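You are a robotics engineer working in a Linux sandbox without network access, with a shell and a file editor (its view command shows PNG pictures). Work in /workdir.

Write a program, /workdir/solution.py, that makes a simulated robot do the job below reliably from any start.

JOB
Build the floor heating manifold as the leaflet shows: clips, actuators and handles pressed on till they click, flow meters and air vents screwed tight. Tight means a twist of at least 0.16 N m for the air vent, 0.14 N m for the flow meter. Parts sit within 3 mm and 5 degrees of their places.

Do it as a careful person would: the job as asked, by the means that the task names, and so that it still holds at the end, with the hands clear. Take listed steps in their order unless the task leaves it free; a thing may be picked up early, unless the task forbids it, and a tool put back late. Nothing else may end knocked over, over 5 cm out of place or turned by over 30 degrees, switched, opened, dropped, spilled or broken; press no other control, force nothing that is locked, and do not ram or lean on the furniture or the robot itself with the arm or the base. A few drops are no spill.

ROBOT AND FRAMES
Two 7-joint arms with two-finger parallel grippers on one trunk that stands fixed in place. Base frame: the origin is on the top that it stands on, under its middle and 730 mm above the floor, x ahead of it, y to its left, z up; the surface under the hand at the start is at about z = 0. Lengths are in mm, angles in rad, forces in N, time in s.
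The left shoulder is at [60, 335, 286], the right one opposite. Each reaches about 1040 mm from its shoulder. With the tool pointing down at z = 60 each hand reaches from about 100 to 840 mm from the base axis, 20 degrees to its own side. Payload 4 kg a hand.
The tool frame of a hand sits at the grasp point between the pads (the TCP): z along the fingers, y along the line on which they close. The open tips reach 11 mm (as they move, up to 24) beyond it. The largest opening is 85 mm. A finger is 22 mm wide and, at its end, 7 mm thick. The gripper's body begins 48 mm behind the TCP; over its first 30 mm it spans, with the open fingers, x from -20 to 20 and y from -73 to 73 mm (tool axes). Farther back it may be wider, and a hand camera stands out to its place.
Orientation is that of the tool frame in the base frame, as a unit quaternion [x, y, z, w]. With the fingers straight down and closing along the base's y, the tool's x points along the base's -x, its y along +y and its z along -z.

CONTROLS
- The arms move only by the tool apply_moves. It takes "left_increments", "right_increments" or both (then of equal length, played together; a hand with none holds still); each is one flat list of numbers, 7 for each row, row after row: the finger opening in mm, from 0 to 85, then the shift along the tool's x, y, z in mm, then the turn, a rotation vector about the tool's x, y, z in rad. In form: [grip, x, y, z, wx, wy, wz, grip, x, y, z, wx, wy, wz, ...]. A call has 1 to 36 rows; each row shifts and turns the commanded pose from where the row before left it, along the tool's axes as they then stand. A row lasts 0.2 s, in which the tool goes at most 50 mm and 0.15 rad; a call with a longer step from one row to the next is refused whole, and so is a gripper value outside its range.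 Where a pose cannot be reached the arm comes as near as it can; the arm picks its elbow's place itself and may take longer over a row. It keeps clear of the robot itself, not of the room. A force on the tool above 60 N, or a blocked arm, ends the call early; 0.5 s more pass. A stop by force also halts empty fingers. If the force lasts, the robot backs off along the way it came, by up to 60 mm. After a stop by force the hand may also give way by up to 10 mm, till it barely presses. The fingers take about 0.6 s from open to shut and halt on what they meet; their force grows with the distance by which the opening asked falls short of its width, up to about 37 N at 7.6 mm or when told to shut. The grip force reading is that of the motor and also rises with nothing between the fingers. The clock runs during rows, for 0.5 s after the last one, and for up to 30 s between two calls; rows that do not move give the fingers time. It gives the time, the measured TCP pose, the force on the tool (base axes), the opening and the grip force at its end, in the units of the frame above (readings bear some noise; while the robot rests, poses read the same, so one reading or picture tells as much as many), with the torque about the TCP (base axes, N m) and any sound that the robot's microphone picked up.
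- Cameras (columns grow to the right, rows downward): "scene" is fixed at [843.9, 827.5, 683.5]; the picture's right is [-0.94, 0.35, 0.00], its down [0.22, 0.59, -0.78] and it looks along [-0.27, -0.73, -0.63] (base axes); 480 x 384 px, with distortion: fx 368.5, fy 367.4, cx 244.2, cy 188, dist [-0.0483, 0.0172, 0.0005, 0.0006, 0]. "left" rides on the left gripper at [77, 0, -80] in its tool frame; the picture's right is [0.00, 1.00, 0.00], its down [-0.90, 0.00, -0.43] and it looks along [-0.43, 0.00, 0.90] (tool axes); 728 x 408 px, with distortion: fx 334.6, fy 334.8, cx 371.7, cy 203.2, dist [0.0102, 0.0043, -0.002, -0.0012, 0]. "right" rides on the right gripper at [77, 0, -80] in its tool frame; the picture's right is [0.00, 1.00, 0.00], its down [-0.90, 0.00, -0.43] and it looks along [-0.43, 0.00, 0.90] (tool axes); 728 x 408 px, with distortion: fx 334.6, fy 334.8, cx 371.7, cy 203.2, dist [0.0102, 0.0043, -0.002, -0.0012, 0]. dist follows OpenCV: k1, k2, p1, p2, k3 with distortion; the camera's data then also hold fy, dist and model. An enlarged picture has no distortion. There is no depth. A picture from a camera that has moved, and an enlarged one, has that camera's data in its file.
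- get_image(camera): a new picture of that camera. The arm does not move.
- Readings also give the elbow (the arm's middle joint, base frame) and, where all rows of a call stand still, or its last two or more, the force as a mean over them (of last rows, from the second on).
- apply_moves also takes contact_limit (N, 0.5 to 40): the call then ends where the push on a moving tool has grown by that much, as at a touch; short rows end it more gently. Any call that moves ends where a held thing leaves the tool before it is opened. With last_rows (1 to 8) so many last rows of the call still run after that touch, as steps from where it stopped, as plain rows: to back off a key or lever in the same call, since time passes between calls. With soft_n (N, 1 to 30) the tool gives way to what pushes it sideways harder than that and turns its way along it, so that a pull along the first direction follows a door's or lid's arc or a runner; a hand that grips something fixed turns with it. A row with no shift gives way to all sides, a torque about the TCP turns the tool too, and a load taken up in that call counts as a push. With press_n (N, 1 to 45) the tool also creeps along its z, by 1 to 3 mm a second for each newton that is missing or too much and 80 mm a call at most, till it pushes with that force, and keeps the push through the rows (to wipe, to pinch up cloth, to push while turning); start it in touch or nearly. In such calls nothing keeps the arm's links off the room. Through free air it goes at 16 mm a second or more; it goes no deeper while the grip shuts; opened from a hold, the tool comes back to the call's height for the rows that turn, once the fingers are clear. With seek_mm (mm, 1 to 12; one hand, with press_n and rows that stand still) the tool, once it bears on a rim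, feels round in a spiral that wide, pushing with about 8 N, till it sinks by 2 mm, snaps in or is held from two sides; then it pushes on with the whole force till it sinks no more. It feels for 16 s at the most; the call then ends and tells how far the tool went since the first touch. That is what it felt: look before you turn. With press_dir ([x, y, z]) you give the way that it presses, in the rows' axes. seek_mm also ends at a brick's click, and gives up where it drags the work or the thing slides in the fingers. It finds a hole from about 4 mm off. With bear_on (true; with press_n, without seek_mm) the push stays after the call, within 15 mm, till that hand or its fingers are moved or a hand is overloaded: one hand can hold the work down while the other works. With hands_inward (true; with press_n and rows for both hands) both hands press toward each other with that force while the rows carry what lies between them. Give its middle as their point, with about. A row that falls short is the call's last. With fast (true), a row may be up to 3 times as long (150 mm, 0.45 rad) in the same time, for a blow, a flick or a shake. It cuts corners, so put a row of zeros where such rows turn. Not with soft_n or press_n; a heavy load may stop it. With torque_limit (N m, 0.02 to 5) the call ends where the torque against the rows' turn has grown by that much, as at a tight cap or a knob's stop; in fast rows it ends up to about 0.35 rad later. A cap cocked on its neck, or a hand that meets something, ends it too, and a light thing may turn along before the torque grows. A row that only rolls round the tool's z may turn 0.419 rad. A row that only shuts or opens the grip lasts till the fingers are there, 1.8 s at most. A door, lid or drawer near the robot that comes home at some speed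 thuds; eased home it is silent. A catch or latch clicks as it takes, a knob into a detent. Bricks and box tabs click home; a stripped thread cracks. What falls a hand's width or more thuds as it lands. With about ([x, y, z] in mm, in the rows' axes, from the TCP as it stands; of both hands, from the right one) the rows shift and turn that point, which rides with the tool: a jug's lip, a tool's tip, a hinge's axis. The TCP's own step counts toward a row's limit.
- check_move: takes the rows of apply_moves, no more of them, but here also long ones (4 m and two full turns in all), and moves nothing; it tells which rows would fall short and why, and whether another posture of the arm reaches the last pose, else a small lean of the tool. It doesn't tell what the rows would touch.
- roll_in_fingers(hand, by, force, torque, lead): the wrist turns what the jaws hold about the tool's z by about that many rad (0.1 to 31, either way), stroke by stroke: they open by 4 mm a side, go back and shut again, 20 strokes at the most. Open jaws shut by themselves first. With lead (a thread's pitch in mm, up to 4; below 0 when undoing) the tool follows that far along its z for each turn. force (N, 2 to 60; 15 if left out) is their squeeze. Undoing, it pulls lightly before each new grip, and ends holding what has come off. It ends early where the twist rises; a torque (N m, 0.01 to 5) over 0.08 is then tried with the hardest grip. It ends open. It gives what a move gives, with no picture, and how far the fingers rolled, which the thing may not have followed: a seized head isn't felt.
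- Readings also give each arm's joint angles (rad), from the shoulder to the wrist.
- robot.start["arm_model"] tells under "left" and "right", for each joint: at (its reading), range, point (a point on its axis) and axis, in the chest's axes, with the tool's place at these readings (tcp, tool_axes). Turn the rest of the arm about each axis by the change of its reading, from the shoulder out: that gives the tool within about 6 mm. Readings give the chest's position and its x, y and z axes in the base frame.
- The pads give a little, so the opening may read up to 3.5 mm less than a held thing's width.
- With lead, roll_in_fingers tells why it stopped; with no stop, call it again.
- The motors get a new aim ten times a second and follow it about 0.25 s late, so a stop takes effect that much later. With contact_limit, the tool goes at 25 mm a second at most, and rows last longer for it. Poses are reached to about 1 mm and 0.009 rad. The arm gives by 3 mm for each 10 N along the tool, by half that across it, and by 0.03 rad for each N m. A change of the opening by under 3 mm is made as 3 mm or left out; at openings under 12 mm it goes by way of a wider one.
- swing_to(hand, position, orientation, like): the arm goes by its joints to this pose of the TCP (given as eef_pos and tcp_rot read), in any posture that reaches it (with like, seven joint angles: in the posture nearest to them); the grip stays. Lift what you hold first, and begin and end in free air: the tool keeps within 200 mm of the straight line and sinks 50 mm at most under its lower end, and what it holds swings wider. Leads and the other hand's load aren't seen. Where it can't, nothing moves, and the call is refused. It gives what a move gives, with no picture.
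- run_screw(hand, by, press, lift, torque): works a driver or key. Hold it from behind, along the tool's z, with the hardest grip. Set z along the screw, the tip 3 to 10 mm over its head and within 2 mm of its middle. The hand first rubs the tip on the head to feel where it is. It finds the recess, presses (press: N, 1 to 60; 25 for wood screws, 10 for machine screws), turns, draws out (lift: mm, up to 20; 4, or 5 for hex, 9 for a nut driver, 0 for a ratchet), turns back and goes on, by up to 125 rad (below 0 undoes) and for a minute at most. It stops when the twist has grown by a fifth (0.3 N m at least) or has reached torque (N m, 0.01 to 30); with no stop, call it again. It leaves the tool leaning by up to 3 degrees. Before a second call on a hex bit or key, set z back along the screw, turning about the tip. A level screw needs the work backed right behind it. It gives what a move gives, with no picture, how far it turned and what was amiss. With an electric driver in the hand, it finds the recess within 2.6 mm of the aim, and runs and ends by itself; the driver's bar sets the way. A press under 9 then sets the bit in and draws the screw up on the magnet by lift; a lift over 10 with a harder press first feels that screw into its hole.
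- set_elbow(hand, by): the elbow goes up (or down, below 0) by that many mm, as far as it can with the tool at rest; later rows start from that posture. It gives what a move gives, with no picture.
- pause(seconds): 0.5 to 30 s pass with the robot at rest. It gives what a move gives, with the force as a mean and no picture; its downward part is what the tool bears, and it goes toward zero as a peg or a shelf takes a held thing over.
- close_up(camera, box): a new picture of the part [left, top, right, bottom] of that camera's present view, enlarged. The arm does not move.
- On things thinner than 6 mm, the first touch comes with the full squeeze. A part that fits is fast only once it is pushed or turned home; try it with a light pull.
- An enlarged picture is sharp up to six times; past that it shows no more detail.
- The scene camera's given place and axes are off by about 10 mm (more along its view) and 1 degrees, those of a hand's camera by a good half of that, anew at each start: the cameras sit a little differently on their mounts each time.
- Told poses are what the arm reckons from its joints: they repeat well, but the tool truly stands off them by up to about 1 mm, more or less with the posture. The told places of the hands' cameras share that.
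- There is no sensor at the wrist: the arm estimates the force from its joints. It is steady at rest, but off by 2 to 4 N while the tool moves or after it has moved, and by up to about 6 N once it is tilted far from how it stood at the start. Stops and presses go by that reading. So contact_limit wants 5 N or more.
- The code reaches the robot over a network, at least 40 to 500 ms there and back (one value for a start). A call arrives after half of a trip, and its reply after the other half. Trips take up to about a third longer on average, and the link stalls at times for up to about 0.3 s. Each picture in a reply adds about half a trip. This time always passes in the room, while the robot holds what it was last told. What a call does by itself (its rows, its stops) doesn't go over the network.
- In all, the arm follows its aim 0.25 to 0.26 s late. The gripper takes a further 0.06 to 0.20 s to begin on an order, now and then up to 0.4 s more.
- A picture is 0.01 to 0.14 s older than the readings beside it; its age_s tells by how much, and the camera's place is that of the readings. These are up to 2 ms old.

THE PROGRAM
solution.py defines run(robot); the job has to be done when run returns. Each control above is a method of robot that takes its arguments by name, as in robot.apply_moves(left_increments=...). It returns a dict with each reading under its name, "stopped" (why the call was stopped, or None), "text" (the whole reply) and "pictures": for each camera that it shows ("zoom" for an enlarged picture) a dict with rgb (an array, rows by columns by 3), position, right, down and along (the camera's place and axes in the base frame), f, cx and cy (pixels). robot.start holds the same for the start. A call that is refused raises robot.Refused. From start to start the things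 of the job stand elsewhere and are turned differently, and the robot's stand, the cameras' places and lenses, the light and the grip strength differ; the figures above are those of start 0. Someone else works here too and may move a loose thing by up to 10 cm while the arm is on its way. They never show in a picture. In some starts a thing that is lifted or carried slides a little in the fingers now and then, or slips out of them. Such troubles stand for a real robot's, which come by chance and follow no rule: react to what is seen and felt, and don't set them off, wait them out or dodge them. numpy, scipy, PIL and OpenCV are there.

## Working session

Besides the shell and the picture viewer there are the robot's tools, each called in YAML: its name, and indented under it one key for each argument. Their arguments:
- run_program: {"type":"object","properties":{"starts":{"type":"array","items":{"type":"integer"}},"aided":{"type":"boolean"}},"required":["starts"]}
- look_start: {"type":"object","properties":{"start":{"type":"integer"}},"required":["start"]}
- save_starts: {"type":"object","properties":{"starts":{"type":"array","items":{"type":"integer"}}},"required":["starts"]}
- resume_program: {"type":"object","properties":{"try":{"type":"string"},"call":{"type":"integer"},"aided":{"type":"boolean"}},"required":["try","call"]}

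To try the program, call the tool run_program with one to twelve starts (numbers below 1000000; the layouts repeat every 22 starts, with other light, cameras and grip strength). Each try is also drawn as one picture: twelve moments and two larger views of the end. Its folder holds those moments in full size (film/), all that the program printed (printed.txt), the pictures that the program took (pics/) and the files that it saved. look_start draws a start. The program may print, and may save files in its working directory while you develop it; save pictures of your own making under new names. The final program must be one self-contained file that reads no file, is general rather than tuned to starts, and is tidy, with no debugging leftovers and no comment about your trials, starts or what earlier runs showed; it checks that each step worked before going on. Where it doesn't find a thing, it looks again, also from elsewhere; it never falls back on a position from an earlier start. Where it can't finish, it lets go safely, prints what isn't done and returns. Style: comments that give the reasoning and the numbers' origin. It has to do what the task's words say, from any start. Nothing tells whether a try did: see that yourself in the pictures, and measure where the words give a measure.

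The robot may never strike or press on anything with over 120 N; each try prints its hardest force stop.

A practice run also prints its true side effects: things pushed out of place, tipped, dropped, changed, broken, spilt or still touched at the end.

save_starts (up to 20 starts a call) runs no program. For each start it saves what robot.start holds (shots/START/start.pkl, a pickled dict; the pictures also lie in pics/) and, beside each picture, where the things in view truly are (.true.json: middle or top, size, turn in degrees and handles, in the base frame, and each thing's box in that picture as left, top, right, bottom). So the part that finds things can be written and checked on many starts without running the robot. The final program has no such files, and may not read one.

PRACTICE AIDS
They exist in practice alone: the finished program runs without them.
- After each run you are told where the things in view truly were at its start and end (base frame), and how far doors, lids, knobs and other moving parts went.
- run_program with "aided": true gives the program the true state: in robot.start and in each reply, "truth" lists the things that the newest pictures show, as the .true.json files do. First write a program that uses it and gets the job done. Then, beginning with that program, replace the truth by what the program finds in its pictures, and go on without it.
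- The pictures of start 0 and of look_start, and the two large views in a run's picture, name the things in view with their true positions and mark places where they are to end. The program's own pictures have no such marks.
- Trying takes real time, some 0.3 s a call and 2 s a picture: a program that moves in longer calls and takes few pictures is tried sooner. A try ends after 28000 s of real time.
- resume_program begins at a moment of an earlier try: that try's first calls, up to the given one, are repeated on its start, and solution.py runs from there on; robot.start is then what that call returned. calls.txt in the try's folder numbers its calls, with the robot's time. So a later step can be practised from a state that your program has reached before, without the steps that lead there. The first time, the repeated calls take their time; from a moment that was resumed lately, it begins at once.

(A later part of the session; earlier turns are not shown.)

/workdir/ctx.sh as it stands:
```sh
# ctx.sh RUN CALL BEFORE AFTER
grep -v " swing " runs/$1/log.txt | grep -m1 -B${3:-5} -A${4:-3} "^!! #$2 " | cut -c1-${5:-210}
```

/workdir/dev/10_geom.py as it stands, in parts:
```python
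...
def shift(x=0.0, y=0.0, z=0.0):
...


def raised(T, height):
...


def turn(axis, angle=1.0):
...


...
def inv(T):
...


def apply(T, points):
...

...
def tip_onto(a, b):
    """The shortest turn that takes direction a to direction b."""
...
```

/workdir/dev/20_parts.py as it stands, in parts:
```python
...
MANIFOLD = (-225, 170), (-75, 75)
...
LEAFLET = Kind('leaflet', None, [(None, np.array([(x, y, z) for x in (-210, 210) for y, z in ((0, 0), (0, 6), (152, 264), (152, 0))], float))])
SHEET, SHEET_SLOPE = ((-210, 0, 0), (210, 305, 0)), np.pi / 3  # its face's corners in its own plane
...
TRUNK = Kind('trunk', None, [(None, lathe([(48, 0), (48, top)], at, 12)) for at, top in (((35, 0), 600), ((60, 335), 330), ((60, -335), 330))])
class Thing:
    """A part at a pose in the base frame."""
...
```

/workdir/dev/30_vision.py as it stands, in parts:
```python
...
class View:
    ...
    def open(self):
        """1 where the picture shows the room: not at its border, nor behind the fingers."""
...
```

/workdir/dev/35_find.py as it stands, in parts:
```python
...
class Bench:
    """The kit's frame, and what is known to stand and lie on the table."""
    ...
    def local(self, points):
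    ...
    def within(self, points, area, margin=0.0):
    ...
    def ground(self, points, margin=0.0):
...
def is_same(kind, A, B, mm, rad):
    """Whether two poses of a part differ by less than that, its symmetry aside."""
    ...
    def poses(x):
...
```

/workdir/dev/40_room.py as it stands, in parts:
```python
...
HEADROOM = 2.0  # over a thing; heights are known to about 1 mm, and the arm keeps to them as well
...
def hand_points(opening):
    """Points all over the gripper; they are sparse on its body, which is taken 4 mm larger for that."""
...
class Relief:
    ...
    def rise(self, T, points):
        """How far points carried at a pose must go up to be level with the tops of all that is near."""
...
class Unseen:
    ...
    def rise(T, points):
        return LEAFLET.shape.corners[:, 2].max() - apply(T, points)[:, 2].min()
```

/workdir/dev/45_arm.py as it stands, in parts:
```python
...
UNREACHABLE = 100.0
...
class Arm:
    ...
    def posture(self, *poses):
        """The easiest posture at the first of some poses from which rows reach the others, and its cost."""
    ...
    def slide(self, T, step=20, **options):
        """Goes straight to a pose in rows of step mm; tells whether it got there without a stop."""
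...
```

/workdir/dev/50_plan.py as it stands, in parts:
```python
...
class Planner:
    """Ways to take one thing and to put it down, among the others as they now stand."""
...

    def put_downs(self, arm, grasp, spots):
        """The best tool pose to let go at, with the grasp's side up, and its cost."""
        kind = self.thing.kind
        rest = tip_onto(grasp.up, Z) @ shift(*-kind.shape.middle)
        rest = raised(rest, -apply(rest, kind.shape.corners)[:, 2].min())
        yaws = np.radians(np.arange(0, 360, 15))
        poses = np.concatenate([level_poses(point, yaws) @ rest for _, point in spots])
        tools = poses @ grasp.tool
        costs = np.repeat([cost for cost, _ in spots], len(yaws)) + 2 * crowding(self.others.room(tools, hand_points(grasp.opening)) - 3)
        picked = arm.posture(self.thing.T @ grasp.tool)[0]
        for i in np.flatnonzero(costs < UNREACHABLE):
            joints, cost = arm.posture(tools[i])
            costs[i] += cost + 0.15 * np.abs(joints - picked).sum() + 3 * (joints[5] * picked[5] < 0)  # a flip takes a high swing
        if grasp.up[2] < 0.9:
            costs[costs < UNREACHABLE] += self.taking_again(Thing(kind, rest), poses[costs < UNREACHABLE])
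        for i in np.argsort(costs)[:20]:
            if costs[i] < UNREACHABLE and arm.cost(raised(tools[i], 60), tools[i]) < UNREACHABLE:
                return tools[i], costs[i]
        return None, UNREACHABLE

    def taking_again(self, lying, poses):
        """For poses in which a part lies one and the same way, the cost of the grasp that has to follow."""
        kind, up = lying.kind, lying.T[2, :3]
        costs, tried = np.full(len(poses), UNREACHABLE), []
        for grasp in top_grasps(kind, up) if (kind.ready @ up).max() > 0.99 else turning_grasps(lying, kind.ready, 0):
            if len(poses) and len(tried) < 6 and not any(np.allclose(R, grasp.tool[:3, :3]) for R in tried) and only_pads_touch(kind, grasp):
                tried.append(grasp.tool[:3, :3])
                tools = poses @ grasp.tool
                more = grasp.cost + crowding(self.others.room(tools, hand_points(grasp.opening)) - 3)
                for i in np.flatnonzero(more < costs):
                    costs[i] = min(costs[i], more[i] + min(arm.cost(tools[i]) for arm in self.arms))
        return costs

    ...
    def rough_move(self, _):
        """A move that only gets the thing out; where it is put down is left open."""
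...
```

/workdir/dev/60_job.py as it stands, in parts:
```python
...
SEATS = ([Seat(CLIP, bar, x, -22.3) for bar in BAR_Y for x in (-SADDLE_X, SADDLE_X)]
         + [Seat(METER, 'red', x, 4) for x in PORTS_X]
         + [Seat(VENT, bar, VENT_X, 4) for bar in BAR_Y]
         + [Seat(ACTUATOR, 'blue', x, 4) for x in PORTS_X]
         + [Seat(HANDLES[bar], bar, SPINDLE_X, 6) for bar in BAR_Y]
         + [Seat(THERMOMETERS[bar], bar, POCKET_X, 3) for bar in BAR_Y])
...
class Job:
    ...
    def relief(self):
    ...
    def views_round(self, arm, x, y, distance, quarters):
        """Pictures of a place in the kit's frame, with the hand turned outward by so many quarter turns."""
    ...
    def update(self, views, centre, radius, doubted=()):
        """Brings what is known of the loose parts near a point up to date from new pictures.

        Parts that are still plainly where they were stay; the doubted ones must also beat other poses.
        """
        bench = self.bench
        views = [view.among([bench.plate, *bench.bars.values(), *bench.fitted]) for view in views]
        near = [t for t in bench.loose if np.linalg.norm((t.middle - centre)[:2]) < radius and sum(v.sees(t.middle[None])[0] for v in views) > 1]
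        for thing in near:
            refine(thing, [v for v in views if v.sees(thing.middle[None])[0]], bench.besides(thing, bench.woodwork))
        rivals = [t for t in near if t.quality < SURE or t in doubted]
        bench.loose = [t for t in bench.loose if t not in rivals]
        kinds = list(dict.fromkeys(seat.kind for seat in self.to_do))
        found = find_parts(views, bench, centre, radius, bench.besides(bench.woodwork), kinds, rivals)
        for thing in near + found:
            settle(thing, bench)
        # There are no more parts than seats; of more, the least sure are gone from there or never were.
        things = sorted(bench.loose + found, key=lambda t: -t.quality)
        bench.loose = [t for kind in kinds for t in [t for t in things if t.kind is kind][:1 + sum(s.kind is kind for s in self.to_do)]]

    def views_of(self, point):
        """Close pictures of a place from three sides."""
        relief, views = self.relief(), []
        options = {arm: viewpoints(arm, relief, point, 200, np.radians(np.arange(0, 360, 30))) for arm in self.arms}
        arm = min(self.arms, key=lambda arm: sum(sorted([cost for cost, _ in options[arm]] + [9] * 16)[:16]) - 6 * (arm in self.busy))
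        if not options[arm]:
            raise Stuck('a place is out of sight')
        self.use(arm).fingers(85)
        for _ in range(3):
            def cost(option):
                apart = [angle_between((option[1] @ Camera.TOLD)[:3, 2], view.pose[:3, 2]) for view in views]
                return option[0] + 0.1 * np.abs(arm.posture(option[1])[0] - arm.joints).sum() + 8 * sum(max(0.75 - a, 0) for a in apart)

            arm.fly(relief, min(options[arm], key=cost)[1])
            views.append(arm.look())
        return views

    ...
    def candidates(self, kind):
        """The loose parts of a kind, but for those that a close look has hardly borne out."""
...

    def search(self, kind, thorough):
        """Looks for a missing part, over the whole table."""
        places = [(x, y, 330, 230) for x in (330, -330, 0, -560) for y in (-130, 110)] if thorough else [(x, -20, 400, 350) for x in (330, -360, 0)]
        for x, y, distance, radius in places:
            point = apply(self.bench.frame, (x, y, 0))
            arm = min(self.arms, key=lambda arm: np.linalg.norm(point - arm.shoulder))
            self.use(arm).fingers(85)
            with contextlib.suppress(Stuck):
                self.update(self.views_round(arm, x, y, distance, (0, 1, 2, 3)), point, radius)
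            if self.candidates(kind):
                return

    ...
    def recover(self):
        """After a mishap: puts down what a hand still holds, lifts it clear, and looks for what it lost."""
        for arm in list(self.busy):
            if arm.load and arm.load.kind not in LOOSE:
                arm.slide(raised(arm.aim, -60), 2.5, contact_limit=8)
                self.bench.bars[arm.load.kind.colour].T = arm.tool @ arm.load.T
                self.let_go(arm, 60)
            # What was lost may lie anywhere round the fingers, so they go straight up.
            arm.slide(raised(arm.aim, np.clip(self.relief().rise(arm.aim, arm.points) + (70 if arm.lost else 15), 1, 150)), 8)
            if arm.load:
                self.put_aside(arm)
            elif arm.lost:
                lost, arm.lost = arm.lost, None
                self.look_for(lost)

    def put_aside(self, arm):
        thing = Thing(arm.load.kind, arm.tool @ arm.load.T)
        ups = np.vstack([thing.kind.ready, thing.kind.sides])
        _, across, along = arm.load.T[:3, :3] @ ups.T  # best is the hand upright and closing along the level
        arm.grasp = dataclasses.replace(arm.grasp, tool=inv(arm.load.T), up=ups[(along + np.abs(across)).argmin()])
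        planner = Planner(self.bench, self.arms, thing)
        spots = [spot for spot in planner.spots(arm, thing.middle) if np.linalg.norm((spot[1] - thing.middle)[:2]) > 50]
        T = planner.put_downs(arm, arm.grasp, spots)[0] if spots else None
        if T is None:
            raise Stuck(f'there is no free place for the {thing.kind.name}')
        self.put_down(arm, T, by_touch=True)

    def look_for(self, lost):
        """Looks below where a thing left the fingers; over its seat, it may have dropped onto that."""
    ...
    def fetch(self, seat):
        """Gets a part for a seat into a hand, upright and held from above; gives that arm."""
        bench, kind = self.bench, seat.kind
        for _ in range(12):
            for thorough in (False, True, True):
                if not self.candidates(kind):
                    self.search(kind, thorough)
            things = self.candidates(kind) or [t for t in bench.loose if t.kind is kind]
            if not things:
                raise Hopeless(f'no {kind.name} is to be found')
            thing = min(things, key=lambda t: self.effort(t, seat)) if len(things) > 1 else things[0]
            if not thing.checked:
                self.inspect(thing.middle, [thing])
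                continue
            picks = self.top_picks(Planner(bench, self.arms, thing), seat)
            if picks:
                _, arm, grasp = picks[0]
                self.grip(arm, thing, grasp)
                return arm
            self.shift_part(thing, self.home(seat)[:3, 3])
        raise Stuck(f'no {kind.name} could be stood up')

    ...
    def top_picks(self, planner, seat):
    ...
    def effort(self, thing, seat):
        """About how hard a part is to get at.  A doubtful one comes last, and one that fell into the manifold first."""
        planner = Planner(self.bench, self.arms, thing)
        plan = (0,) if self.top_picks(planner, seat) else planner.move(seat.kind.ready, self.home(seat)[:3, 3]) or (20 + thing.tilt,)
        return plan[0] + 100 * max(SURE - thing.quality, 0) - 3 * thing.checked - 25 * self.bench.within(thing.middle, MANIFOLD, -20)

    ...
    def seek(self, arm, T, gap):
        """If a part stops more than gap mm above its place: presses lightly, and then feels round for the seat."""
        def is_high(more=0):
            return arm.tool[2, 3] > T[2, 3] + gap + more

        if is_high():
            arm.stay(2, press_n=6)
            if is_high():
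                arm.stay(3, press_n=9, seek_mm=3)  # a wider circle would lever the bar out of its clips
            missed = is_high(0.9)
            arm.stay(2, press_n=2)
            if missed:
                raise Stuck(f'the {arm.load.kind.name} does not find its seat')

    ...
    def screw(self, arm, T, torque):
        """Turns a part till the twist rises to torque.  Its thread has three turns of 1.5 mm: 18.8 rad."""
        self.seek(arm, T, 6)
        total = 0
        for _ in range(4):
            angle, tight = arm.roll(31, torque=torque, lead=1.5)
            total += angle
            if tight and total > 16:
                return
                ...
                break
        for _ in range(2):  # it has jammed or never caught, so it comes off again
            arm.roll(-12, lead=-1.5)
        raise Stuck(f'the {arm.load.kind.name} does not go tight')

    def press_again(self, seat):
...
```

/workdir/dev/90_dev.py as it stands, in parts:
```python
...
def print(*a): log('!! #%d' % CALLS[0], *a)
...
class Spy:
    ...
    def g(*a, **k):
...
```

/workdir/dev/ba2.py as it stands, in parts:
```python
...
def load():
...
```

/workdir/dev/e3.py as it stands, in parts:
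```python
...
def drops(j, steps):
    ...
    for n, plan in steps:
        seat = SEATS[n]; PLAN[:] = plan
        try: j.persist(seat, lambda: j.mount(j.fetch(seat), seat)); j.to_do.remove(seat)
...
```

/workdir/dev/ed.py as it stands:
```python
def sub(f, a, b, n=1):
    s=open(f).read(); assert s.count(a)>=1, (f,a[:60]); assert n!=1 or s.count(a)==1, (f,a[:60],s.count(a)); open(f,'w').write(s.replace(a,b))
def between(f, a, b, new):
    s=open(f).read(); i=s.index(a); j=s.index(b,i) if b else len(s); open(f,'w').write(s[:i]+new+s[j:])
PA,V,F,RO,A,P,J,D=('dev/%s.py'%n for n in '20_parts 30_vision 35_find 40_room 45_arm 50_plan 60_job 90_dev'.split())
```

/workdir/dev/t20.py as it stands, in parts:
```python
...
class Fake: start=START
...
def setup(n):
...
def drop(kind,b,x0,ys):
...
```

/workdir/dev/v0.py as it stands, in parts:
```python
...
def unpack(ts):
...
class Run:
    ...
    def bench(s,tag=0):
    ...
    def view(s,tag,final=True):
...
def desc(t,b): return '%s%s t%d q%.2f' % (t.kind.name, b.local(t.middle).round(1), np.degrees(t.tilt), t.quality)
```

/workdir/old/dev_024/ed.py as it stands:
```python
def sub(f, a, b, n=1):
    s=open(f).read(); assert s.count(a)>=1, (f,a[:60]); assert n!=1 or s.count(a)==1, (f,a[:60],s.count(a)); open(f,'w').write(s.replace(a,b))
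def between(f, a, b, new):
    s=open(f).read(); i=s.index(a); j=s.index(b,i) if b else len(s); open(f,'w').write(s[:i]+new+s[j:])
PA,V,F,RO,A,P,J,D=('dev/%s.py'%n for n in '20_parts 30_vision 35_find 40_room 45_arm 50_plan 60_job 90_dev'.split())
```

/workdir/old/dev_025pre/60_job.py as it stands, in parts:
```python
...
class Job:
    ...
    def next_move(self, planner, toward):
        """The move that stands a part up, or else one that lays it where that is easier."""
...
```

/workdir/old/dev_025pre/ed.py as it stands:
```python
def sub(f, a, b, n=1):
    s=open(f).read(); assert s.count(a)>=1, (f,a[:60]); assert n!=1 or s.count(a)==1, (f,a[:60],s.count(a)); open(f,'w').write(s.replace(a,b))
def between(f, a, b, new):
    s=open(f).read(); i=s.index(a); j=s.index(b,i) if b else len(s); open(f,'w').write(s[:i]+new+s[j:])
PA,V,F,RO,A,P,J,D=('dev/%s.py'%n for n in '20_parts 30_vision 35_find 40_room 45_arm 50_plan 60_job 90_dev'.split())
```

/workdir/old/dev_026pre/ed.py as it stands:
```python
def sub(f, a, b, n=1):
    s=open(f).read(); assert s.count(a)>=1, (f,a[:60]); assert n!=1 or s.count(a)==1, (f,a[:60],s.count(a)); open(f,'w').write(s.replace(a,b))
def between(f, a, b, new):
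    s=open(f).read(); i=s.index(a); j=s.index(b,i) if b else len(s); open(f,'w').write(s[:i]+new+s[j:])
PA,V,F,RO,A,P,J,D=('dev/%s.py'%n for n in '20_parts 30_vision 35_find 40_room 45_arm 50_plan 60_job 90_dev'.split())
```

```bash
cd /workdir && cat > dev/t29.py <<'E'
# regression: all close updates of a run, old result vs new
exec(open('dev/v0.py').read())
out=[]
for name in sys.argv[2:]:
    r=Run(name)
    for f in r.fits:
        if f['what']!='update' or 'centre' not in f or len(f['tags'])!=3 or not r.states or f['tags'][0]<r.states[0]['calls']: continue
        tag=f['tags'][-1]; b=r.bench(tag)
        if b.S['bars_to_do'] or not b.within(f['centre'],MANIFOLD,-110): continue
        old=unpack(f['things']); vs=[r.view(t) for t in f['tags']]
        j=Job.__new__(Job); j.bench=b; j.to_do=[SEATS[i] for i in b.S['to_do']]
        b.loose=[]
        j.update(vs,f['centre'],110); new=[t for t in b.loose]
        for t in old:
            if np.linalg.norm((t.middle-f['centre'])[:2])<90 and t.quality>0.5 and not any(n.kind is t.kind and is_same(t.kind,n.T,t.T,3,0.2) for n in new): print(name,tag,'LOST',desc(t,b),flush=True)
        for t in new:
            m=[n for n in old if n.kind is t.kind and is_same(t.kind,n.T,t.T,3,0.2)]
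            if not m or m[0].quality<0.5: print(name,tag,'NEW',desc(t,b),flush=True); out.append((name,tag,t.kind.name,t.T,t.quality))
            elif t.quality<m[0].quality-0.08: print(name,tag,'WORSE',desc(t,b),'%.2f'%m[0].quality,flush=True)
pickle.dump(out,open(sys.argv[1],'wb'))
E
(OMP_NUM_THREADS=1 python3 dev/t29.py /tmp/a.pkl 024_start1{0,1,2,3,4} > /tmp/a.txt & OMP_NUM_THREADS=1 python3 dev/t29.py /tmp/b.pkl 024_start1{5,6,7,8} > /tmp/b.txt; wait); cat /tmp/a.txt /tmp/b.txt
```

```text
024_start11 151 NEW actuator[-422.3  -45.5   34. ] t90 q0.68
024_start11 450 NEW blue thermometer[ 245.1 -188.4   36.7] t0 q0.71
024_start11 461 NEW blue thermometer[ 245.2 -188.7   36.8] t0 q0.84
024_start12 127 NEW air vent[-189.8  -40.9  101.3] t70 q0.46
024_start12 127 NEW red handle[-384.1 -110.1   23.5] t90 q0.61
024_start12 153 NEW clip[-460.1 -118.7   16.4] t89 q0.66
024_start12 333 NEW red thermometer[ 313.6 -188.5   37.8] t0 q0.64
024_start12 370 NEW air vent[355.4  88.5  30. ] t90 q0.65
024_start12 633 NEW red handle[-383.8 -110.1   23.5] t90 q0.84
024_start13 131 NEW clip[-389.9 -115.9   24. ] t90 q0.72
024_start13 131 NEW clip[-304.7 -223.8   24. ] t89 q0.63
024_start13 255 NEW blue handle[-364.7 -237.7   18.9] t106 q0.79
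024_start13 641 NEW actuator[-399.9  -56.7   34. ] t90 q0.71
024_start13 641 NEW actuator[-370.1  138.7   19. ] t90 q0.52
024_start14 350 NEW flow meter[ 327.5 -133.6   26.3] t96 q0.74
024_start14 410 NEW air vent[391.  -51.1  30. ] t90 q0.74
024_start16 129 NEW clip[-428.1  -74.    24. ] t89 q0.70
024_start16 129 NEW blue handle[-343.  -227.9   23.5] t89 q0.72
024_start16 155 NEW blue handle[-338.8 -207.7   41.7] t78 q0.54
024_start16 652 NEW red handle[ 34.5 -55.8 117.3] t94 q0.38
024_start16 652 NEW red handle[ 31.3 -33.3  97.4] t93 q0.35
024_start17 147 NEW clip[-379.2 -112.9   24. ] t90 q0.67
024_start17 514 NEW actuator[320.7 -39.6  40. ] t0 q0.76
024_start17 688 NEW blue handle[-347.9 -232.9   24.8] t56 q0.52
024_start18 188 NEW actuator[-277.7   41.5   34. ] t90 q0.59
024_start18 267 NEW blue handle[-395.9 -191.6   23.5] t90 q0.80
024_start18 305 NEW actuator[-379.4    0.2   40. ] t0 q0.71
```

```bash
cd /workdir && python3 - <<'E'
exec(open('dev/ed.py').read())
between(J,"        # There are no more parts than seats;","    def views_of(",'''        # There are no more parts than seats; of more, the least sure are gone from there or never were.
        # The manifold's metal mimics parts, so one that seems to lie in it counts only if one is missing.
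        things, bench.loose = sorted(bench.loose + found, key=lambda t: 0.1 * self.has_fallen_in(t) - t.quality), []
        for thing in things:
            missing = sum(seat.kind is thing.kind for seat in self.to_do) - sum(t.kind is thing.kind for t in bench.loose)
            if thing.kind in kinds and missing >= self.has_fallen_in(thing):
                bench.loose.append(thing)

    def has_fallen_in(self, thing):
        return bool(not self.bars_to_do and self.bench.within(thing.middle, MANIFOLD, -20))

''')
sub(J,"- 25 * self.bench.within(thing.middle, MANIFOLD, -20)","- 25 * self.has_fallen_in(thing)")
between(J,"    def search(self, kind, thorough):","            point = apply(self.bench.frame, (x, y, 0))",'''    def search(self, kind):
        """Looks for a missing part: over the whole table, into the manifold, and over the table from closer by."""
        places = ([(x, -20, 400, 350) for x in (330, -360, 0)] + [(x, 0, 230, 140) for x in (-190, -80, 30, 140)]
                  + [(x, y, 330, 230) for x in (330, -330, 0, -560) for y in (-130, 110)])
        for x, y, distance, radius in places:
''')
sub(J,"""            for thorough in (False, True, True):
                if not self.candidates(kind):
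                    self.search(kind, thorough)
""","""            for _ in range(2):
                if not self.candidates(kind):
                    self.search(kind)
""")
sub(J,"""            if arm.load:
                self.put_aside(arm)
            elif arm.lost:
""","""            if arm.load:
                held = Thing(arm.load.kind, arm.tool @ arm.load.T)
                self.put_aside(arm)
                if self.has_fallen_in(held):  # what stopped it there may be a part that fell in unseen
                    self.look_for(held)
            elif arm.lost:
""")
between(J,"        planner = Planner(self.bench, self.arms, thing)\n        spots = [spot","        if T is None:",'''        planner = Planner(self.bench, self.arms, thing)
        spots = [spot for spot in planner.spots(arm, thing.middle) if np.linalg.norm((spot[1] - thing.middle)[:2]) > 50]
        T = planner.put_downs(arm, arm.grasp, spots, worst=20)[0] if spots else None
''')
between(P,"    def put_downs(self","        yaws = np.radians(np.arange(0, 360, 15))\n        poses = np.conc",'''    def put_downs(self, arm, grasp, spots, worst=UNREACHABLE):
        """The best tool pose to let go at, with the grasp's side up, and its cost; that of taking it again is worst at most."""
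        kind = self.thing.kind
        rest = tip_onto(grasp.up, Z) @ shift(*-kind.shape.middle)
        hand = np.vstack([hand_points(int(grasp.width)), hand_points(grasp.opening)])
        rest = raised(rest, -min(apply(rest, kind.shape.corners)[:, 2].min(), apply(rest @ grasp.tool, hand)[:, 2].min() - HEADROOM - 0.05))
''')
sub(P,"costs[costs < UNREACHABLE] += self.taking_again(Thing(kind, rest), poses[costs < UNREACHABLE])","costs[costs < UNREACHABLE] += self.taking_again(Thing(kind, rest), poses[costs < UNREACHABLE], worst)")
sub(P,"    def taking_again(self, lying, poses):","    def taking_again(self, lying, poses, worst):")
sub(P,"costs, tried = np.full(len(poses), UNREACHABLE), []","costs, tried = np.full(len(poses), worst, float), []")
sub(J,"""            missed = is_high(0.9)
""","""            missed = is_high(0.9) or np.linalg.norm((arm.tool - T)[:2, 3]) > 4  # or it has sunk beside the seat
""")
E
grep -h "went since" runs/0{19,24}_start*/log.txt | cut -c1-150 | head -20; cat dev/t21.py; for s in 5 8; do grep -B8 -m1 "no free place" runs/025_start$s/log.txt | cut -c1-190; done
```

```text
   #470 apply l {'press_n': 9, 'seek_mm': 4} [-23.4  45.5 133.9] F [1.7 1.6 0.7] Mz -0.05 w 16.1 the left tool went since the first touch: [1.9, -0.2,
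   #550 apply l {'press_n': 9, 'seek_mm': 4} [-73.9  48.7 136.3] F [1.3 0.7 9.4] Mz 0.01 w 16.1 the left tool went since the first touch: [-2.3, -0.4,
   #570 apply l {'press_n': 9, 'seek_mm': 4} [-74.5  47.1 136. ] F [ 5.5 11.8  9.9] Mz -0.04 w 15.6 the left tool went since the first touch: [1.7, -0
   #258 apply l {'press_n': 9, 'seek_mm': 4} [ 75.4  50.9 133.6] F [10.  -6.5  8.1] Mz 0.04 w 16.1 the left tool went since the first touch: [-3.9, 0.
   #511 apply l {'press_n': 9, 'seek_mm': 4} [145.5 -45.9 128.4] F [ 1.7 -2.3  2.5] Mz 0.09 w 29.6 the left tool went since the first touch: [-1.4, 3.
   #703 apply r {'press_n': 9, 'seek_mm': 4} [-193.4   49.2  112.4] F [-0.9 -1.8  3.6] Mz 0.02 w 16.9 the right tool went since the first touch: [-1.3
   #771 apply l {'press_n': 9, 'seek_mm': 4} [-139.    47.3  125.5] F [ 1.  -2.   2.1] Mz 0.01 w 37.2 the left tool went since the first touch: [0.2, 
   #370 apply r {'press_n': 9, 'seek_mm': 4} [-25.5  49.2 135.7] F [ 0.8  0.2 -0.2] Mz -0.05 w 15.6 the right tool went since the first touch: [-1.2, 
   #447 apply l {'press_n': 9, 'seek_mm': 4} [-74.9  47.  134.8] F [-0.8 -0.5  9.7] Mz -0.01 w 15.9 the left tool went since the first touch: [0.7, 1.
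   #486 apply l {'press_n': 9, 'seek_mm': 4} [146.   47.  128.9] F [-0.6  1.9  1.9] Mz 0.04 w 29.6 the left tool went since the first touch: [1.3, 1.3
   #456 apply l {'press_n': 9, 'seek_mm': 4} [-22.9  48.3 135.3] F [ 0.  -8.4  9.1] Mz -0.14 w 15.7 the left tool went since the first touch: [-1.1, 1
   #660 apply r {'press_n': 9, 'seek_mm': 4} [ 26.3 -46.2 126.1] F [2.5 0.2 4.2] Mz -0.09 w 37.1 the right tool went since the first touch: [-0.6, 1.3
   #700 apply r {'press_n': 9, 'seek_mm': 4} [-25.5 -47.3 126.7] F [-1.2 -0.9 -1.9] Mz 0.07 w 37.6 the right tool went since the first touch: [0.7, 0.
   #763 apply r {'press_n': 9, 'seek_mm': 4} [-75.3 -48.6 127. ] F [-7.   7.1  6.1] Mz -0.19 w 37.1 the right tool went since the first touch: [0.8, -
   #93 apply l {'press_n': 9, 'seek_mm': 4} [-110.6   47.    84.4] F [ 0.4 -0.1  1.6] Mz 0.03 w 48.4 the left tool went since the first touch: [-0.2, 
   #477 apply l {'press_n': 9, 'seek_mm': 4} [-76.   46.7 133.5] F [-1.5 -3.2  5.7] Mz -0.17 w 16.0 the left tool went since the first touch: [-0.5, -
   #525 apply l {'press_n': 9, 'seek_mm': 4} [144.3  47.2 128.7] F [-0.4  0.5 -1.4] Mz -0.17 w 29.6 the left tool went since the first touch: [1.0, 0.
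   #587 apply r {'press_n': 9, 'seek_mm': 4} [144.5 -48.5 128.1] F [0.9 1.4 2.5] Mz -0.10 w 29.6 the right tool went since the first touch: [1.9, -0.7
   #477 apply l {'press_n': 9, 'seek_mm': 4} [-25.5  50.1 134.5] F [1.1 0.5 0.6] Mz 0.04 w 15.6 the left tool went since the first touch: [-3.4, -0.7,
   #567 apply l {'press_n': 9, 'seek_mm': 4} [144.3  47.5 128.6] F [0.  2.3 0.8] Mz -0.12 w 29.7 the left tool went since the first touch: [1.1, -0.2,
src=open('dev/t20.py').read().split("if __name__")[0]; exec(src)
for n in map(int,sys.argv[3:]):
    j,b=setup(n); seat=SEATS[n]
    for k in range(10):
        t,xy=drop(seat.kind,b,seat.x,(-30,30)); b.loose=[t]; p=Planner(b,j.arms,t)
        if p.rough_move(0): continue
        G=rough_grasps(t,b.frame); best=[]
        for g in G:
            T=t.T@g.tool; pts=hand_points(g.opening-6); q=apply(p.all.to_map@T,pts); d=p.all.maps[1].ravel()[p.all.cells(q)]-q[:,2]+HEADROOM
            best.append((d.max(),pts[d.argmax()].round(),(q[d.argmax()]+[*Relief.CORNER,0]).round(),min(a.cost(T) for a in j.arms) if d.max()<10 else -1,g.width))
        best.sort(key=lambda x:x[0]); up=(inv(b.frame)@t.T)[:3,2]
        print(seat.kind.name,np.round(xy),'axis',up.round(1),'out %.0f'%np.linalg.norm(p.way_out[:3,3]),len(G),'free',sum(x[0]<=0 for x in best),'|',*['%.1f %s %s c%.0f w%d;'%x for x in best[:2]],flush=True)
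   #391 hand flow meter q0.62 [-0.3  0.3  0.4] [-0.  -0.7  0.1]
   #391 hand flow meter q0.61 [-0.5  0.3 -3.2] [-0.  -1.3  0.1]
   #391 hand flow meter q0.39 [-0.3 -0.  -0. ] [0.  7.5 0. ]
   #391 hand flow meter q0.61 [0.  0.3 5. ] [-0.  -0.1  0.1]
   #393 apply l {'contact_limit': 5} [243.    9.7  48.3] F [-0.8  1.2  2.6] Mz 0.04 w 15.7 
  take l clip[121.3  -3.5  47.8] t125 q0.54 w28/42 c3.9 lean 9 z 62.9
   #398 see clip q0.76 [ 0.2 -1.  -0. ] [-0.   0.   0.1]
   #400 apply l {} [123.3  -1.3  62.5] F [-1.9 -0.2 -1.1] Mz 0.03 w 18.4 
!! #400 clip at 110 mm on the flow bar: there is no free place for the clip
   #407 apply l {} [-162.8   90.4   48.5] F [0.3 0.2 0. ] Mz 0.18 w 0.0 
!! #408 clip at -110 mm on the return bar: the fingers missed the clip
== #409 fetch clip at -110 mm on the return bar (cpu 204, pics 132, 1788 s, sim 962)
  #416 update [-164.7   76. ] clip[-181.9   83.9   29. ] t180 q0.64
  take l clip[-181.9   83.9   29. ] t180 q0.64 w20/34 c1.0 lean 10 z 43.6
   #420 see clip q0.68 [-0.2  0.3 -0. ] [ 0.  -0.   0.4]
   #422 apply l {} [-181.6   92.    44.5] F [0.7 0.  0.9] Mz 0.04 w 17.2 
   #423 apply l {'contact_limit': 10} [-182.5   97.9   46.2] F [ 0.8 -0.3  0.5] Mz 0.04 w 17.2 
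!! #423 clip at -110 mm on the return bar: there is no free place for the clip
```

```bash
cd /workdir && sed -i 's/\[:2, 3\]) > 4  # or it has sunk/[:2, 3]) > 3.5  # or it has sunk/' dev/60_job.py && cat > dev/t30.py <<'E'
src=open('dev/t20.py').read().split("if __name__")[0]; exec(src)
def aside(j,t,arm,g):
    arm.tool=arm.aim=raised(t.T@g.tool,90); arm.load=Thing(t.kind,inv(g.tool)); arm.grasp=g; j.bench.loose=[]; got=[]
    j.put_down=lambda a,T,**k: got.append(T)
    try: j.put_aside(arm)
    except Stuck: return 'X'
    finally: arm.load=None
    gap=apply(got[0]@inv(g.tool),t.kind.shape.corners)[:,2].min()-j.bench.ground(got[0][:3,3])
    return 'r' if gap<3 else 'R'
for ys in ((-30,30),(-95,-55)):
    for n in map(int,sys.argv[3:]):
        j,b=setup(n); seat=SEATS[n]; res=[]; t0=time.time()
        for k in range(12):
            t,xy=drop(seat.kind,b,seat.x,ys); b.loose=[t]; p=Planner(b,j.arms,t)
            m=p.rough_move(0); a=aside(j,t,*m[1:3]) if m else '-'
            b.loose=[t]; res.append(a if a in 'XR' else 'T' if j.top_picks(p,seat) else 'm' if p.next_move(t.middle) else a)
        print(ys,seat,'%.0fs'%(time.time()-t0),''.join(sorted(res)),flush=True)
E
(OMP_NUM_THREADS=1 python3 dev/t30.py 024_start10 1 1 4 7 8 10 > /tmp/a.txt 2>&1 & OMP_NUM_THREADS=1 python3 dev/t30.py 024_start10 2 13 14 15 16 17 > /tmp/b.txt 2>&1; wait); cat /tmp/a.txt /tmp/b.txt
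```

```text
(-30, 30) clip at 110 mm on the flow bar 42s -Rmrrrrrrrrr
(-30, 30) flow meter at 75 mm on the flow bar 40s -RRRmmmrrrrr
(-30, 30) flow meter at -75 mm on the flow bar 35s -------RRmmr
(-30, 30) air vent at 145 mm on the flow bar 44s Rmmmmmmmmmrr
(-30, 30) actuator at 75 mm on the return bar 50s RRmrrrrrrrrr
(-95, -55) clip at 110 mm on the flow bar 46s Rmmmmmmmmmrr
(-95, -55) flow meter at 75 mm on the flow bar 40s ----Rmmmmmmr
(-95, -55) flow meter at -75 mm on the flow bar 49s ---RRmmmmmmr
(-95, -55) air vent at 145 mm on the flow bar 42s Tmmmmmmmmmmm
(-95, -55) actuator at 75 mm on the return bar 53s -RRmmmmmmmmr
(-30, 30) actuator at -75 mm on the return bar 50s -mrrrrrrrrrr
(-30, 30) red handle at -193 mm on the flow bar 42s -mmmmmmmrrrr
(-30, 30) blue handle at -193 mm on the return bar 34s ----Rmmmrrrr
(-30, 30) red thermometer at -143 mm on the flow bar 40s ---------mmm
(-30, 30) blue thermometer at -143 mm on the return bar 40s ---------mrr
(-95, -55) actuator at -75 mm on the return bar 59s --mmmmmmmmmr
(-95, -55) red handle at -193 mm on the flow bar 35s --RRmmmmmmmm
(-95, -55) blue handle at -193 mm on the return bar 40s -RRmmmmmrrrr
(-95, -55) red thermometer at -143 mm on the flow bar 37s -RRRRmmmmrrr
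(-95, -55) blue thermometer at -143 mm on the return bar 46s -Rmmmmmmrrrr
```

```bash
cd /workdir && head -20 runs/025_start6/log.txt | cut -c1-330; cat dev/t17.py | head -60; grep -h "swing\|REFUSED" runs/024_start17/log.txt | wc -l; sh ctx.sh 024_start17 504 8 6
```

```text
   #39 find_bar flow bar[ -28.4 -128.1   51.9] t0 q0.55 [-0.   0.1  0. ]
   #39 find_bar return bar[ -28.3 -194.3   51.8] t0 q0.51 [-0.1  0.1  0. ]
!! #41 survey: there is no free way
!! #42 survey: a move fell short
   swing r [ 0.8  0.  -0.3  1.1  0.   2.1  1.2] [-1.5  0.4 -1.3  1.6  0.4  1.5  2.5]
   #86 find_bar flow bar[ -28.4 -128.1   51.9] t0 q0.55 [-0.   0.1  0. ]
   #86 find_bar return bar[ -28.3 -194.4   51.8] t0 q0.51 [-0.1  0.   0. ]
survey [439.   81.2   0. ] 45.0 ['flow bar[ -28.4 -128.1   51.9] t0 q0.55', 'return bar[ -28.3 -194.4   51.8] t0 q0.51', 'leaflet[ 66.2 252.4 132. ] t0 q0.00'] 
  clip[-257.3 -185.3   24. ] t90 q0.64; clip[-333.6 -127.4   24. ] t89 q0.59; clip[-465.2 -134.    15.8] t91 q0.51; clip[-415.2 -114.8   29. ] t0 q0.49; flow meter[248.2 -99.6  26.3] t96 q0.70; flow meter[ 126.8 -256.8    7.5] t92 q0.70; flow meter[ 381.4 -136.4   24.3] t97 q0.69; flow meter[ 440.  -230.2   11.3] t96 q0.65; air 
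  #102 update [-193.1    0. ] actuator[-218.6   19.4   34. ] t90 q0.69; actuator[-277.7  -48.7   34. ] t90 q0.73
  #108 update [188.5 -74.5] air vent[187.9 -75.5  30. ] t90 q0.77; flow meter[ 248.  -100.6   26.3] t96 q0.75
  take l air vent[187.9 -75.5  30. ] t90 q0.77 w30/46 c5.9 lean -28 z 51.1
   #111 see air vent q0.74 [-0.8  0.4 -0.1] [ 0.  -0.  -0.1]
   #113 apply l {} [180.8 -71.6  51.3] F [ 1.2 -0.4 -0.4] Mz 0.16 w 29.6 
  put [235.5 -24.6  45.8] lean 65 tilt 0
   low_way 65 top 65 []
   #116 hand air vent q0.68 [ 0.6  0.4 -0. ] [ 0.   0.1 -0.1]
   #116 hand air vent q0.68 [ 4.1  0.4 -1.5] [ 0.  -0.1 -0. ]
   #116 hand air vent q0.30 [0.8 0.1 0.9] [ 0.  8. -0.]
   #116 hand air vent q0.68 [-3.8  0.4  1.9] [ 0.1  0.2 -0.1]
# kinematic dry run of the whole job on a recorded survey
exec(open('dev/v0.py').read())
START=pickle.load(open(sorted(glob.glob('shots/*/start.pkl'))[0],'rb'))
class Fake:
    Refused=ValueError
    def __init__(s): s.start=START; s.rows=0; s.loaded=[]; s.swings=0
    def reply(s,a,T,w=None):
        q,c=a.postures(T); q=q[(np.abs(q-a.joints).sum(1)+c.clip(0,3)).argmin()]
        return {a.side+'_'+k:v for k,v in dict(eef_pos=T[:3,3],tcp_rot=Rotation.from_matrix(T[:3,:3]).as_quat(),contact_force=[0,0,0],ft_torque=[0,0,0],opening=w).items()}|{a.side+'_joint angles':q,'stopped':None,'heard':'snap','fingers rolled':18}
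    def apply_moves(s,**k):
        a=s.job.arms['right_increments' in k]; rows=np.reshape(k[a.side+'_increments'],(-1,7)); T=a.tool
        for r in rows:
            assert np.linalg.norm(r[1:4])<50 and np.linalg.norm(r[4:])<0.15, r
            T=T@nudge(r[1:]); s.rows+=1
            a.joints=s.reply(a,T)[a.side+'_joint angles']
            if a.load: s.loaded.append([*s.job.bench.local(apply(T,a.load.middle)),a.postures(T)[1].min()])
        return s.reply(a,T,rows[-1,0] or s.width)
    def swing_to(s,hand,position,orientation,like):
        a=s.job.arms[hand=='right']; a.joints=np.array(like); s.swings+=bool(a.load); return s.reply(a,pose(position,Rotation.from_quat(orientation).as_matrix()),a.opening)
    def roll_in_fingers(s,hand,**k):
        a=s.job.arms[hand=='right']; return s.reply(a,a.tool,a.opening)|{'stopped':'torque'}
import types; Arm.look=lambda a,*x: types.SimpleNamespace(pose=a.tool@Camera.TOLD)
def refine(t,*a,**k): t.quality=0.7; return 0.7
Job.check_load=lambda *a,**k: None; Job.confirm=lambda *a: None; Job.seat_in=lambda j,v,s,p: j.home(s); Job.update=lambda *a: None
def search(*a): raise Hopeless('missing')
Job.search=search
_grip=Job.grip
def grip(j,a,t,g,*x): j.robot.width=g.width; return _grip(j,a,t,g,*x)
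Job.grip=grip
_low=Arm.low_way; LOW=[]
def low(a,*x):
    r=_low(a,*x); LOW.append(r is not None); return r
Arm.low_way=low
for name in sys.argv[1:]:
    r=Run(name); b=r.bench(0); f=Fake(); j=f.job=Job(f); j.bench=b; t0=time.time(); LOW.clear()
    for t in b.bars.values(): t.checked=True
    for a in j.arms: a.to_leaflet=inv(b.furniture[-1].T@turn(X,SHEET_SLOPE))
    try: j.work()
    except Hopeless as e: print(e,j.to_do[0])
    L=np.array(f.loaded); P=apply(b.frame,L[:,:3])
    print(name,'rows',f.rows,'loaded',len(L),'z pct',np.percentile(L[:,2],[25,50,75,95,100]).round(),'over manifold',b.within(P,MANIFOLD).sum(),'off mat',(~b.within(P,MAT,20)).sum(),'low ok',sum(LOW),len(LOW),'swings',f.swings,'awk %.1f'%L[:,3].max(),'%.0fs'%(time.time()-t0),flush=True)
    np.save('v/path_%s.npy'%name,L)
0
   #495 apply l {} [ 217.8 -110.8   46.5] F [-0.9  1.3  0. ] Mz 0.15 w 29.6 
  put [254.3  48.3  47.7] lean 65 tilt 0
   #500 hand air vent q0.68 [ 0.8  0.4 -0.5] [ 0.  -0.1 -0.1]
   #500 hand air vent q0.69 [ 4.2  0.4 -1.9] [ 0.  -0.2 -0.1]
   #500 hand air vent q0.40 [1.  0.1 0.3] [0.  7.2 0. ]
   #500 hand air vent q0.68 [-3.5  0.4  1.2] [-0.   0.4 -0.1]
   #502 apply l {'contact_limit': 5} [254.3  48.1  47.6] F [-2.1  1.7  2.8] Mz 0.30 w 29.6 
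  take l air vent[240.  40.  40.] t0 q0.55 w30/46 c0.3 lean 0 z 57.0
!! #504 air vent at 145 mm on the return bar: there is no free way
== #505 fetch air vent at 145 mm on the return bar (cpu 126, pics 129, 3355 s, sim 1540)
  #514 update [240.  40.] air vent[239.9  40.   40. ] t0 q0.73
  take l air vent[239.9  40.   40. ] t0 q0.73 w30/46 c0.3 lean 0 z 57.0
   #517 see air vent q0.71 [0.3 0.6 0. ] [ 0.  -0.   0.7]
   #519 apply l {} [239.7  40.2  57.4] F [-1.   1.   1.5] Mz 0.10 w 29.9 
== #520 mount air vent at 145 mm on the return bar (cpu 128, pics 133, 3404 s, sim 1580)
```

```bash
cd /workdir && cat > dev/t31.py <<'E'
src=open('dev/t20.py').read().split("def drop")[0]; exec(src)
b=r.bench(0); j=Job(Fake()); j.bench=b
for a in j.arms: a.to_leaflet=inv(b.furniture[-1].T@turn(X,SHEET_SLOPE))
a=j.arms[1]; rel=j.relief()
for tag in sorted(r.raw):
    if tag<95: T=r.raw[tag]['tool']; k=j.arms[r.raw[tag]['side']=='right']; print(tag,k.side,T[:3,3].round(),k.posture(T)[0],'%.1f'%k.posture(T)[1],'rise %.0f'%rel.rise(T,hand_points(85)))
print(b.furniture[-1].T[:3,3], b.local(b.furniture[-1].T[:3,3]))
E
OMP_NUM_THREADS=1 python3 dev/t31.py 025_start6 1; sed -n 38,48p runs/025_start6/calls.txt
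```

```text
5 left [370. -47. 335.] [ 0.61  0.47 -0.48  1.2   0.21  1.52  1.68] 0.0 rise -272
8 left [390. 124. 324.] [ 1.44  0.4   1.26  1.58 -0.38  1.44 -2.52] 0.3 rise -256
11 left [392. -29. 324.] [ 0.55  0.48 -0.48  1.23  0.22  1.49  1.34] 0.0 rise -265
13 left [543. -28. 323.] [ 0.64  0.77  0.    0.66 -0.    1.71  0.14] 0.4 rise -242
15 left [698. 377. 332.] [-0.21  0.7  -0.35  0.81  0.22  1.47 -0.83] 0.0 rise -287
17 left [697. 226. 333.] [ 0.06  0.72 -0.34  0.77  0.28  1.48  0.48] 0.0 rise -277
19 left [609. 221. 324.] [ 0.04  0.64 -0.38  0.93  0.22  1.6   2.02] 0.0 rise -258
22 left [607. 373. 323.] [-0.25  0.61 -0.39  1.    0.22  1.57 -2.44] 0.0 rise -297
25 right [391. 129. 324.] [ 0.8   0.67 -0.36  0.88  0.22  1.63  1.28] 0.0 rise -257
27 right [498.  84. 338.] [ 0.58  0.6  -0.39  0.98  0.24  1.4  -0.12] 0.0 rise -280
29 right [543. -23. 324.] [ 0.43  0.68 -0.36  0.85  0.22  1.63 -1.48] 0.0 rise -243
32 right [ 142. -242.  323.] [-0.88  0.69 -2.67  2.13  0.3   1.64  2.06] 0.4 rise -65
35 right [ 296. -242.  324.] [-1.74  0.21 -2.3   1.92  0.15  1.36 -1.39] 0.0 rise -297
37 right [296. -90. 323.] [-0.23  0.19 -1.24  1.72  0.19  1.36 -0.26] 0.0 rise -297
39 right [143. -90. 324.] [-0.83  0.2  -2.27  1.91  0.16  1.36  0.87] 0.0 rise 204
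52 left [369. -47. 336.] [ 0.61  0.47 -0.48  1.2   0.21  1.53  1.68] 0.0 rise -273
55 left [392. 130. 323.] [ 1.19  0.26  0.83  1.58 -0.2   1.38 -2.66] 0.2 rise -258
58 left [389. -22. 323.] [ 0.53  0.46 -0.5   1.26  0.22  1.47  1.37] 0.0 rise -248
60 left [540. -27. 323.] [ 0.65  0.77  0.    0.66 -0.    1.72  0.16] 0.4 rise -234
62 left [708. 372. 332.] [-0.19  0.73 -0.34  0.75  0.22  1.49 -0.8 ] 0.0 rise -283
64 left [703. 220. 332.] [ 0.07  0.74 -0.34  0.73  0.27  1.5   0.51] 0.0 rise -275
66 left [615. 219. 324.] [ 0.05  0.66 -0.37  0.9   0.23  1.62  2.05] 0.0 rise -296
69 left [617. 372. 324.] [-0.23  0.64 -0.38  0.94  0.23  1.6  -2.4 ] 0.0 rise -297
72 right [391. 128. 323.] [ 0.8   0.67 -0.36  0.88  0.22  1.63  1.28] 0.0 rise -256
74 right [497.  85. 339.] [ 0.58  0.6  -0.39  0.97  0.24  1.41 -0.12] 0.0 rise -282
76 right [543. -24. 324.] [ 0.43  0.68 -0.36  0.85  0.22  1.64 -1.48] 0.0 rise -243
79 right [ 144. -243.  323.] [-0.91  0.69 -2.66  2.13  0.3   1.64  2.1 ] 0.4 rise -65
82 right [ 296. -242.  323.] [-1.72  0.21 -2.29  1.92  0.15  1.37 -1.4 ] 0.0 rise -296
84 right [295. -91. 324.] [-0.24  0.19 -1.24  1.72  0.18  1.36 -0.24] 0.0 rise -297
86 right [144. -90. 323.] [-0.83  0.2  -2.27  1.92  0.16  1.36  0.86] 0.0 rise 205
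89 right [383.  -0. 132.] [ 0.51  0.6  -0.45  1.7   0.31  0.92  0.49] 0.0 rise -56
91 right [515.  90. 134.] [ 0.61  0.91 -0.32  1.02  0.26  1.25 -1.69] 0.0 rise -58
94 left [521. 138. 134.] [ 0.15  0.66 -0.42  1.57  0.3   0.97  2.49] 0.0 rise -58
[363.67 255.45   0.  ] [ 70.09 176.46   0.  ]
38 102.7 s apply_moves
39 102.9 s get_image
40 137.8 s apply_moves
41 139.2 s apply_moves
42 140.3 s apply_moves
43 141.4 s apply_moves
44 142.4 s apply_moves
45 143.4 s apply_moves
46 144.6 s apply_moves
47 145.8 s apply_moves
48 148.6 s swing_to
```

```bash
cd /workdir && python3 - <<'E'
exec(open('dev/ed.py').read())
sub(RO,"        return LEAFLET.shape.corners[:, 2].max() - apply(T, points)[:, 2].min()","""        q = apply(T, points)
        return (np.where(TRUNK.shape.gap(q) < 15, *(kind.shape.corners[:, 2].max() for kind in (TRUNK, LEAFLET))) - q[:, 2]).max()""")
sub('dev/e3.py',"seat = SEATS[n]; PLAN[:] = plan","seat = SEATS[n]; PLAN[:] = plan; j.to_do.remove(seat); j.to_do.insert(0, seat)")
E
cat > dev/t32.py <<'E'
# dry survey: do all the views plan, for every recorded layout?
src=open('dev/t17.py').read().split("for name in sys.argv")[0]; exec(src)
for name in sys.argv[1:]:
    r=Run(name); b0=r.bench(0); f=Fake(); j=f.job=Job(f); j.bench=Bench(b0.plate); out=[]
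    try:
        for arm in j.arms:
            arm.slide(raised(arm.aim, max(330 - arm.aim[2, 3], 1)))
            j.views_round(arm,0,-40,430,(0,1,2)); j.views_round(arm,330*arm.sign,-20,430,(3,2,1,0)); out.append(arm.tool[:3,3].round())
        j.bench=b0
        for a in j.arms: a.to_leaflet=inv(b0.furniture[-1].T@turn(X,SHEET_SLOPE))
        for arm in j.arms[::-1]:
            for x,q in ((110,0.5),(-60,2)): j.views_round(arm,x*arm.sign,-30,220,[q])
        ok=[]
        for x, y, distance, radius in ([(x, -20, 400, 350) for x in (330, -360, 0)] + [(x, 0, 230, 140) for x in (-190, -80, 30, 140)]+ [(x, y, 330, 230) for x in (330, -330, 0, -560) for y in (-130, 110)]):
            point = apply(j.bench.frame, (x, y, 0)); arm = min(j.arms, key=lambda arm: np.linalg.norm(point - arm.shoulder))
            try: j.views_round(arm,x,y,distance,(0,1,2,3))
            except Stuck as e: ok.append((x,y,str(e)))
        print(name,'ok',*out,ok,flush=True)
    except Stuck as e: print(name,'STUCK',e,flush=True)
E
(OMP_NUM_THREADS=1 python3 dev/t32.py 025_start{6,0,1,2,3,4,5,7,8,9} > /tmp/a.txt 2>&1 & OMP_NUM_THREADS=1 python3 dev/t32.py 024_start1{0,1,2,3,4,5,6,7,8,9} > /tmp/b.txt 2>&1; wait); cat /tmp/a.txt /tmp/b.txt
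```

```text
025_start6 ok [610. 376. 323.] [186. -46. 317.] [(-360, -20, 'there is no free way'), (-330, 110, 'there is no free way'), (-560, 110, 'there is no free way')]
025_start0 ok [366. 398. 323.] [ 366. -262.  323.] []
025_start1 ok [367. 398. 323.] [ 367. -262.  323.] []
025_start2 ok [367. 398. 323.] [ 366. -262.  323.] []
025_start3 ok [367. 398. 323.] [ 367. -262.  323.] []
025_start4 ok [366. 398. 323.] [ 366. -262.  323.] []
025_start5 ok [366. 398. 323.] [ 366. -262.  323.] []
025_start7 ok [365. 348. 323.] [ 366. -312.  323.] []
025_start8 ok [366. 348. 323.] [ 366. -312.  323.] []
025_start9 ok [366. 398. 323.] [ 366. -262.  323.] []
024_start10 ok [367. 298. 323.] [ 366. -362.  323.] []
024_start11 ok [367. 398. 323.] [ 367. -262.  323.] []
024_start12 ok [366. 298. 323.] [ 366. -362.  323.] []
024_start13 ok [366. 298. 323.] [ 367. -362.  323.] []
024_start14 ok [366. 398. 323.] [ 367. -262.  323.] []
024_start15 ok [366. 298. 323.] [ 367. -362.  323.] []
024_start16 ok [316. 349. 323.] [ 316. -311.  323.] []
024_start17 ok [367. 348. 323.] [ 367. -312.  323.] []
024_start18 ok [364. 297. 323.] [ 368. -363.  323.] []
024_start19 ok [366. 398. 323.] [ 366. -262.  323.] []
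```

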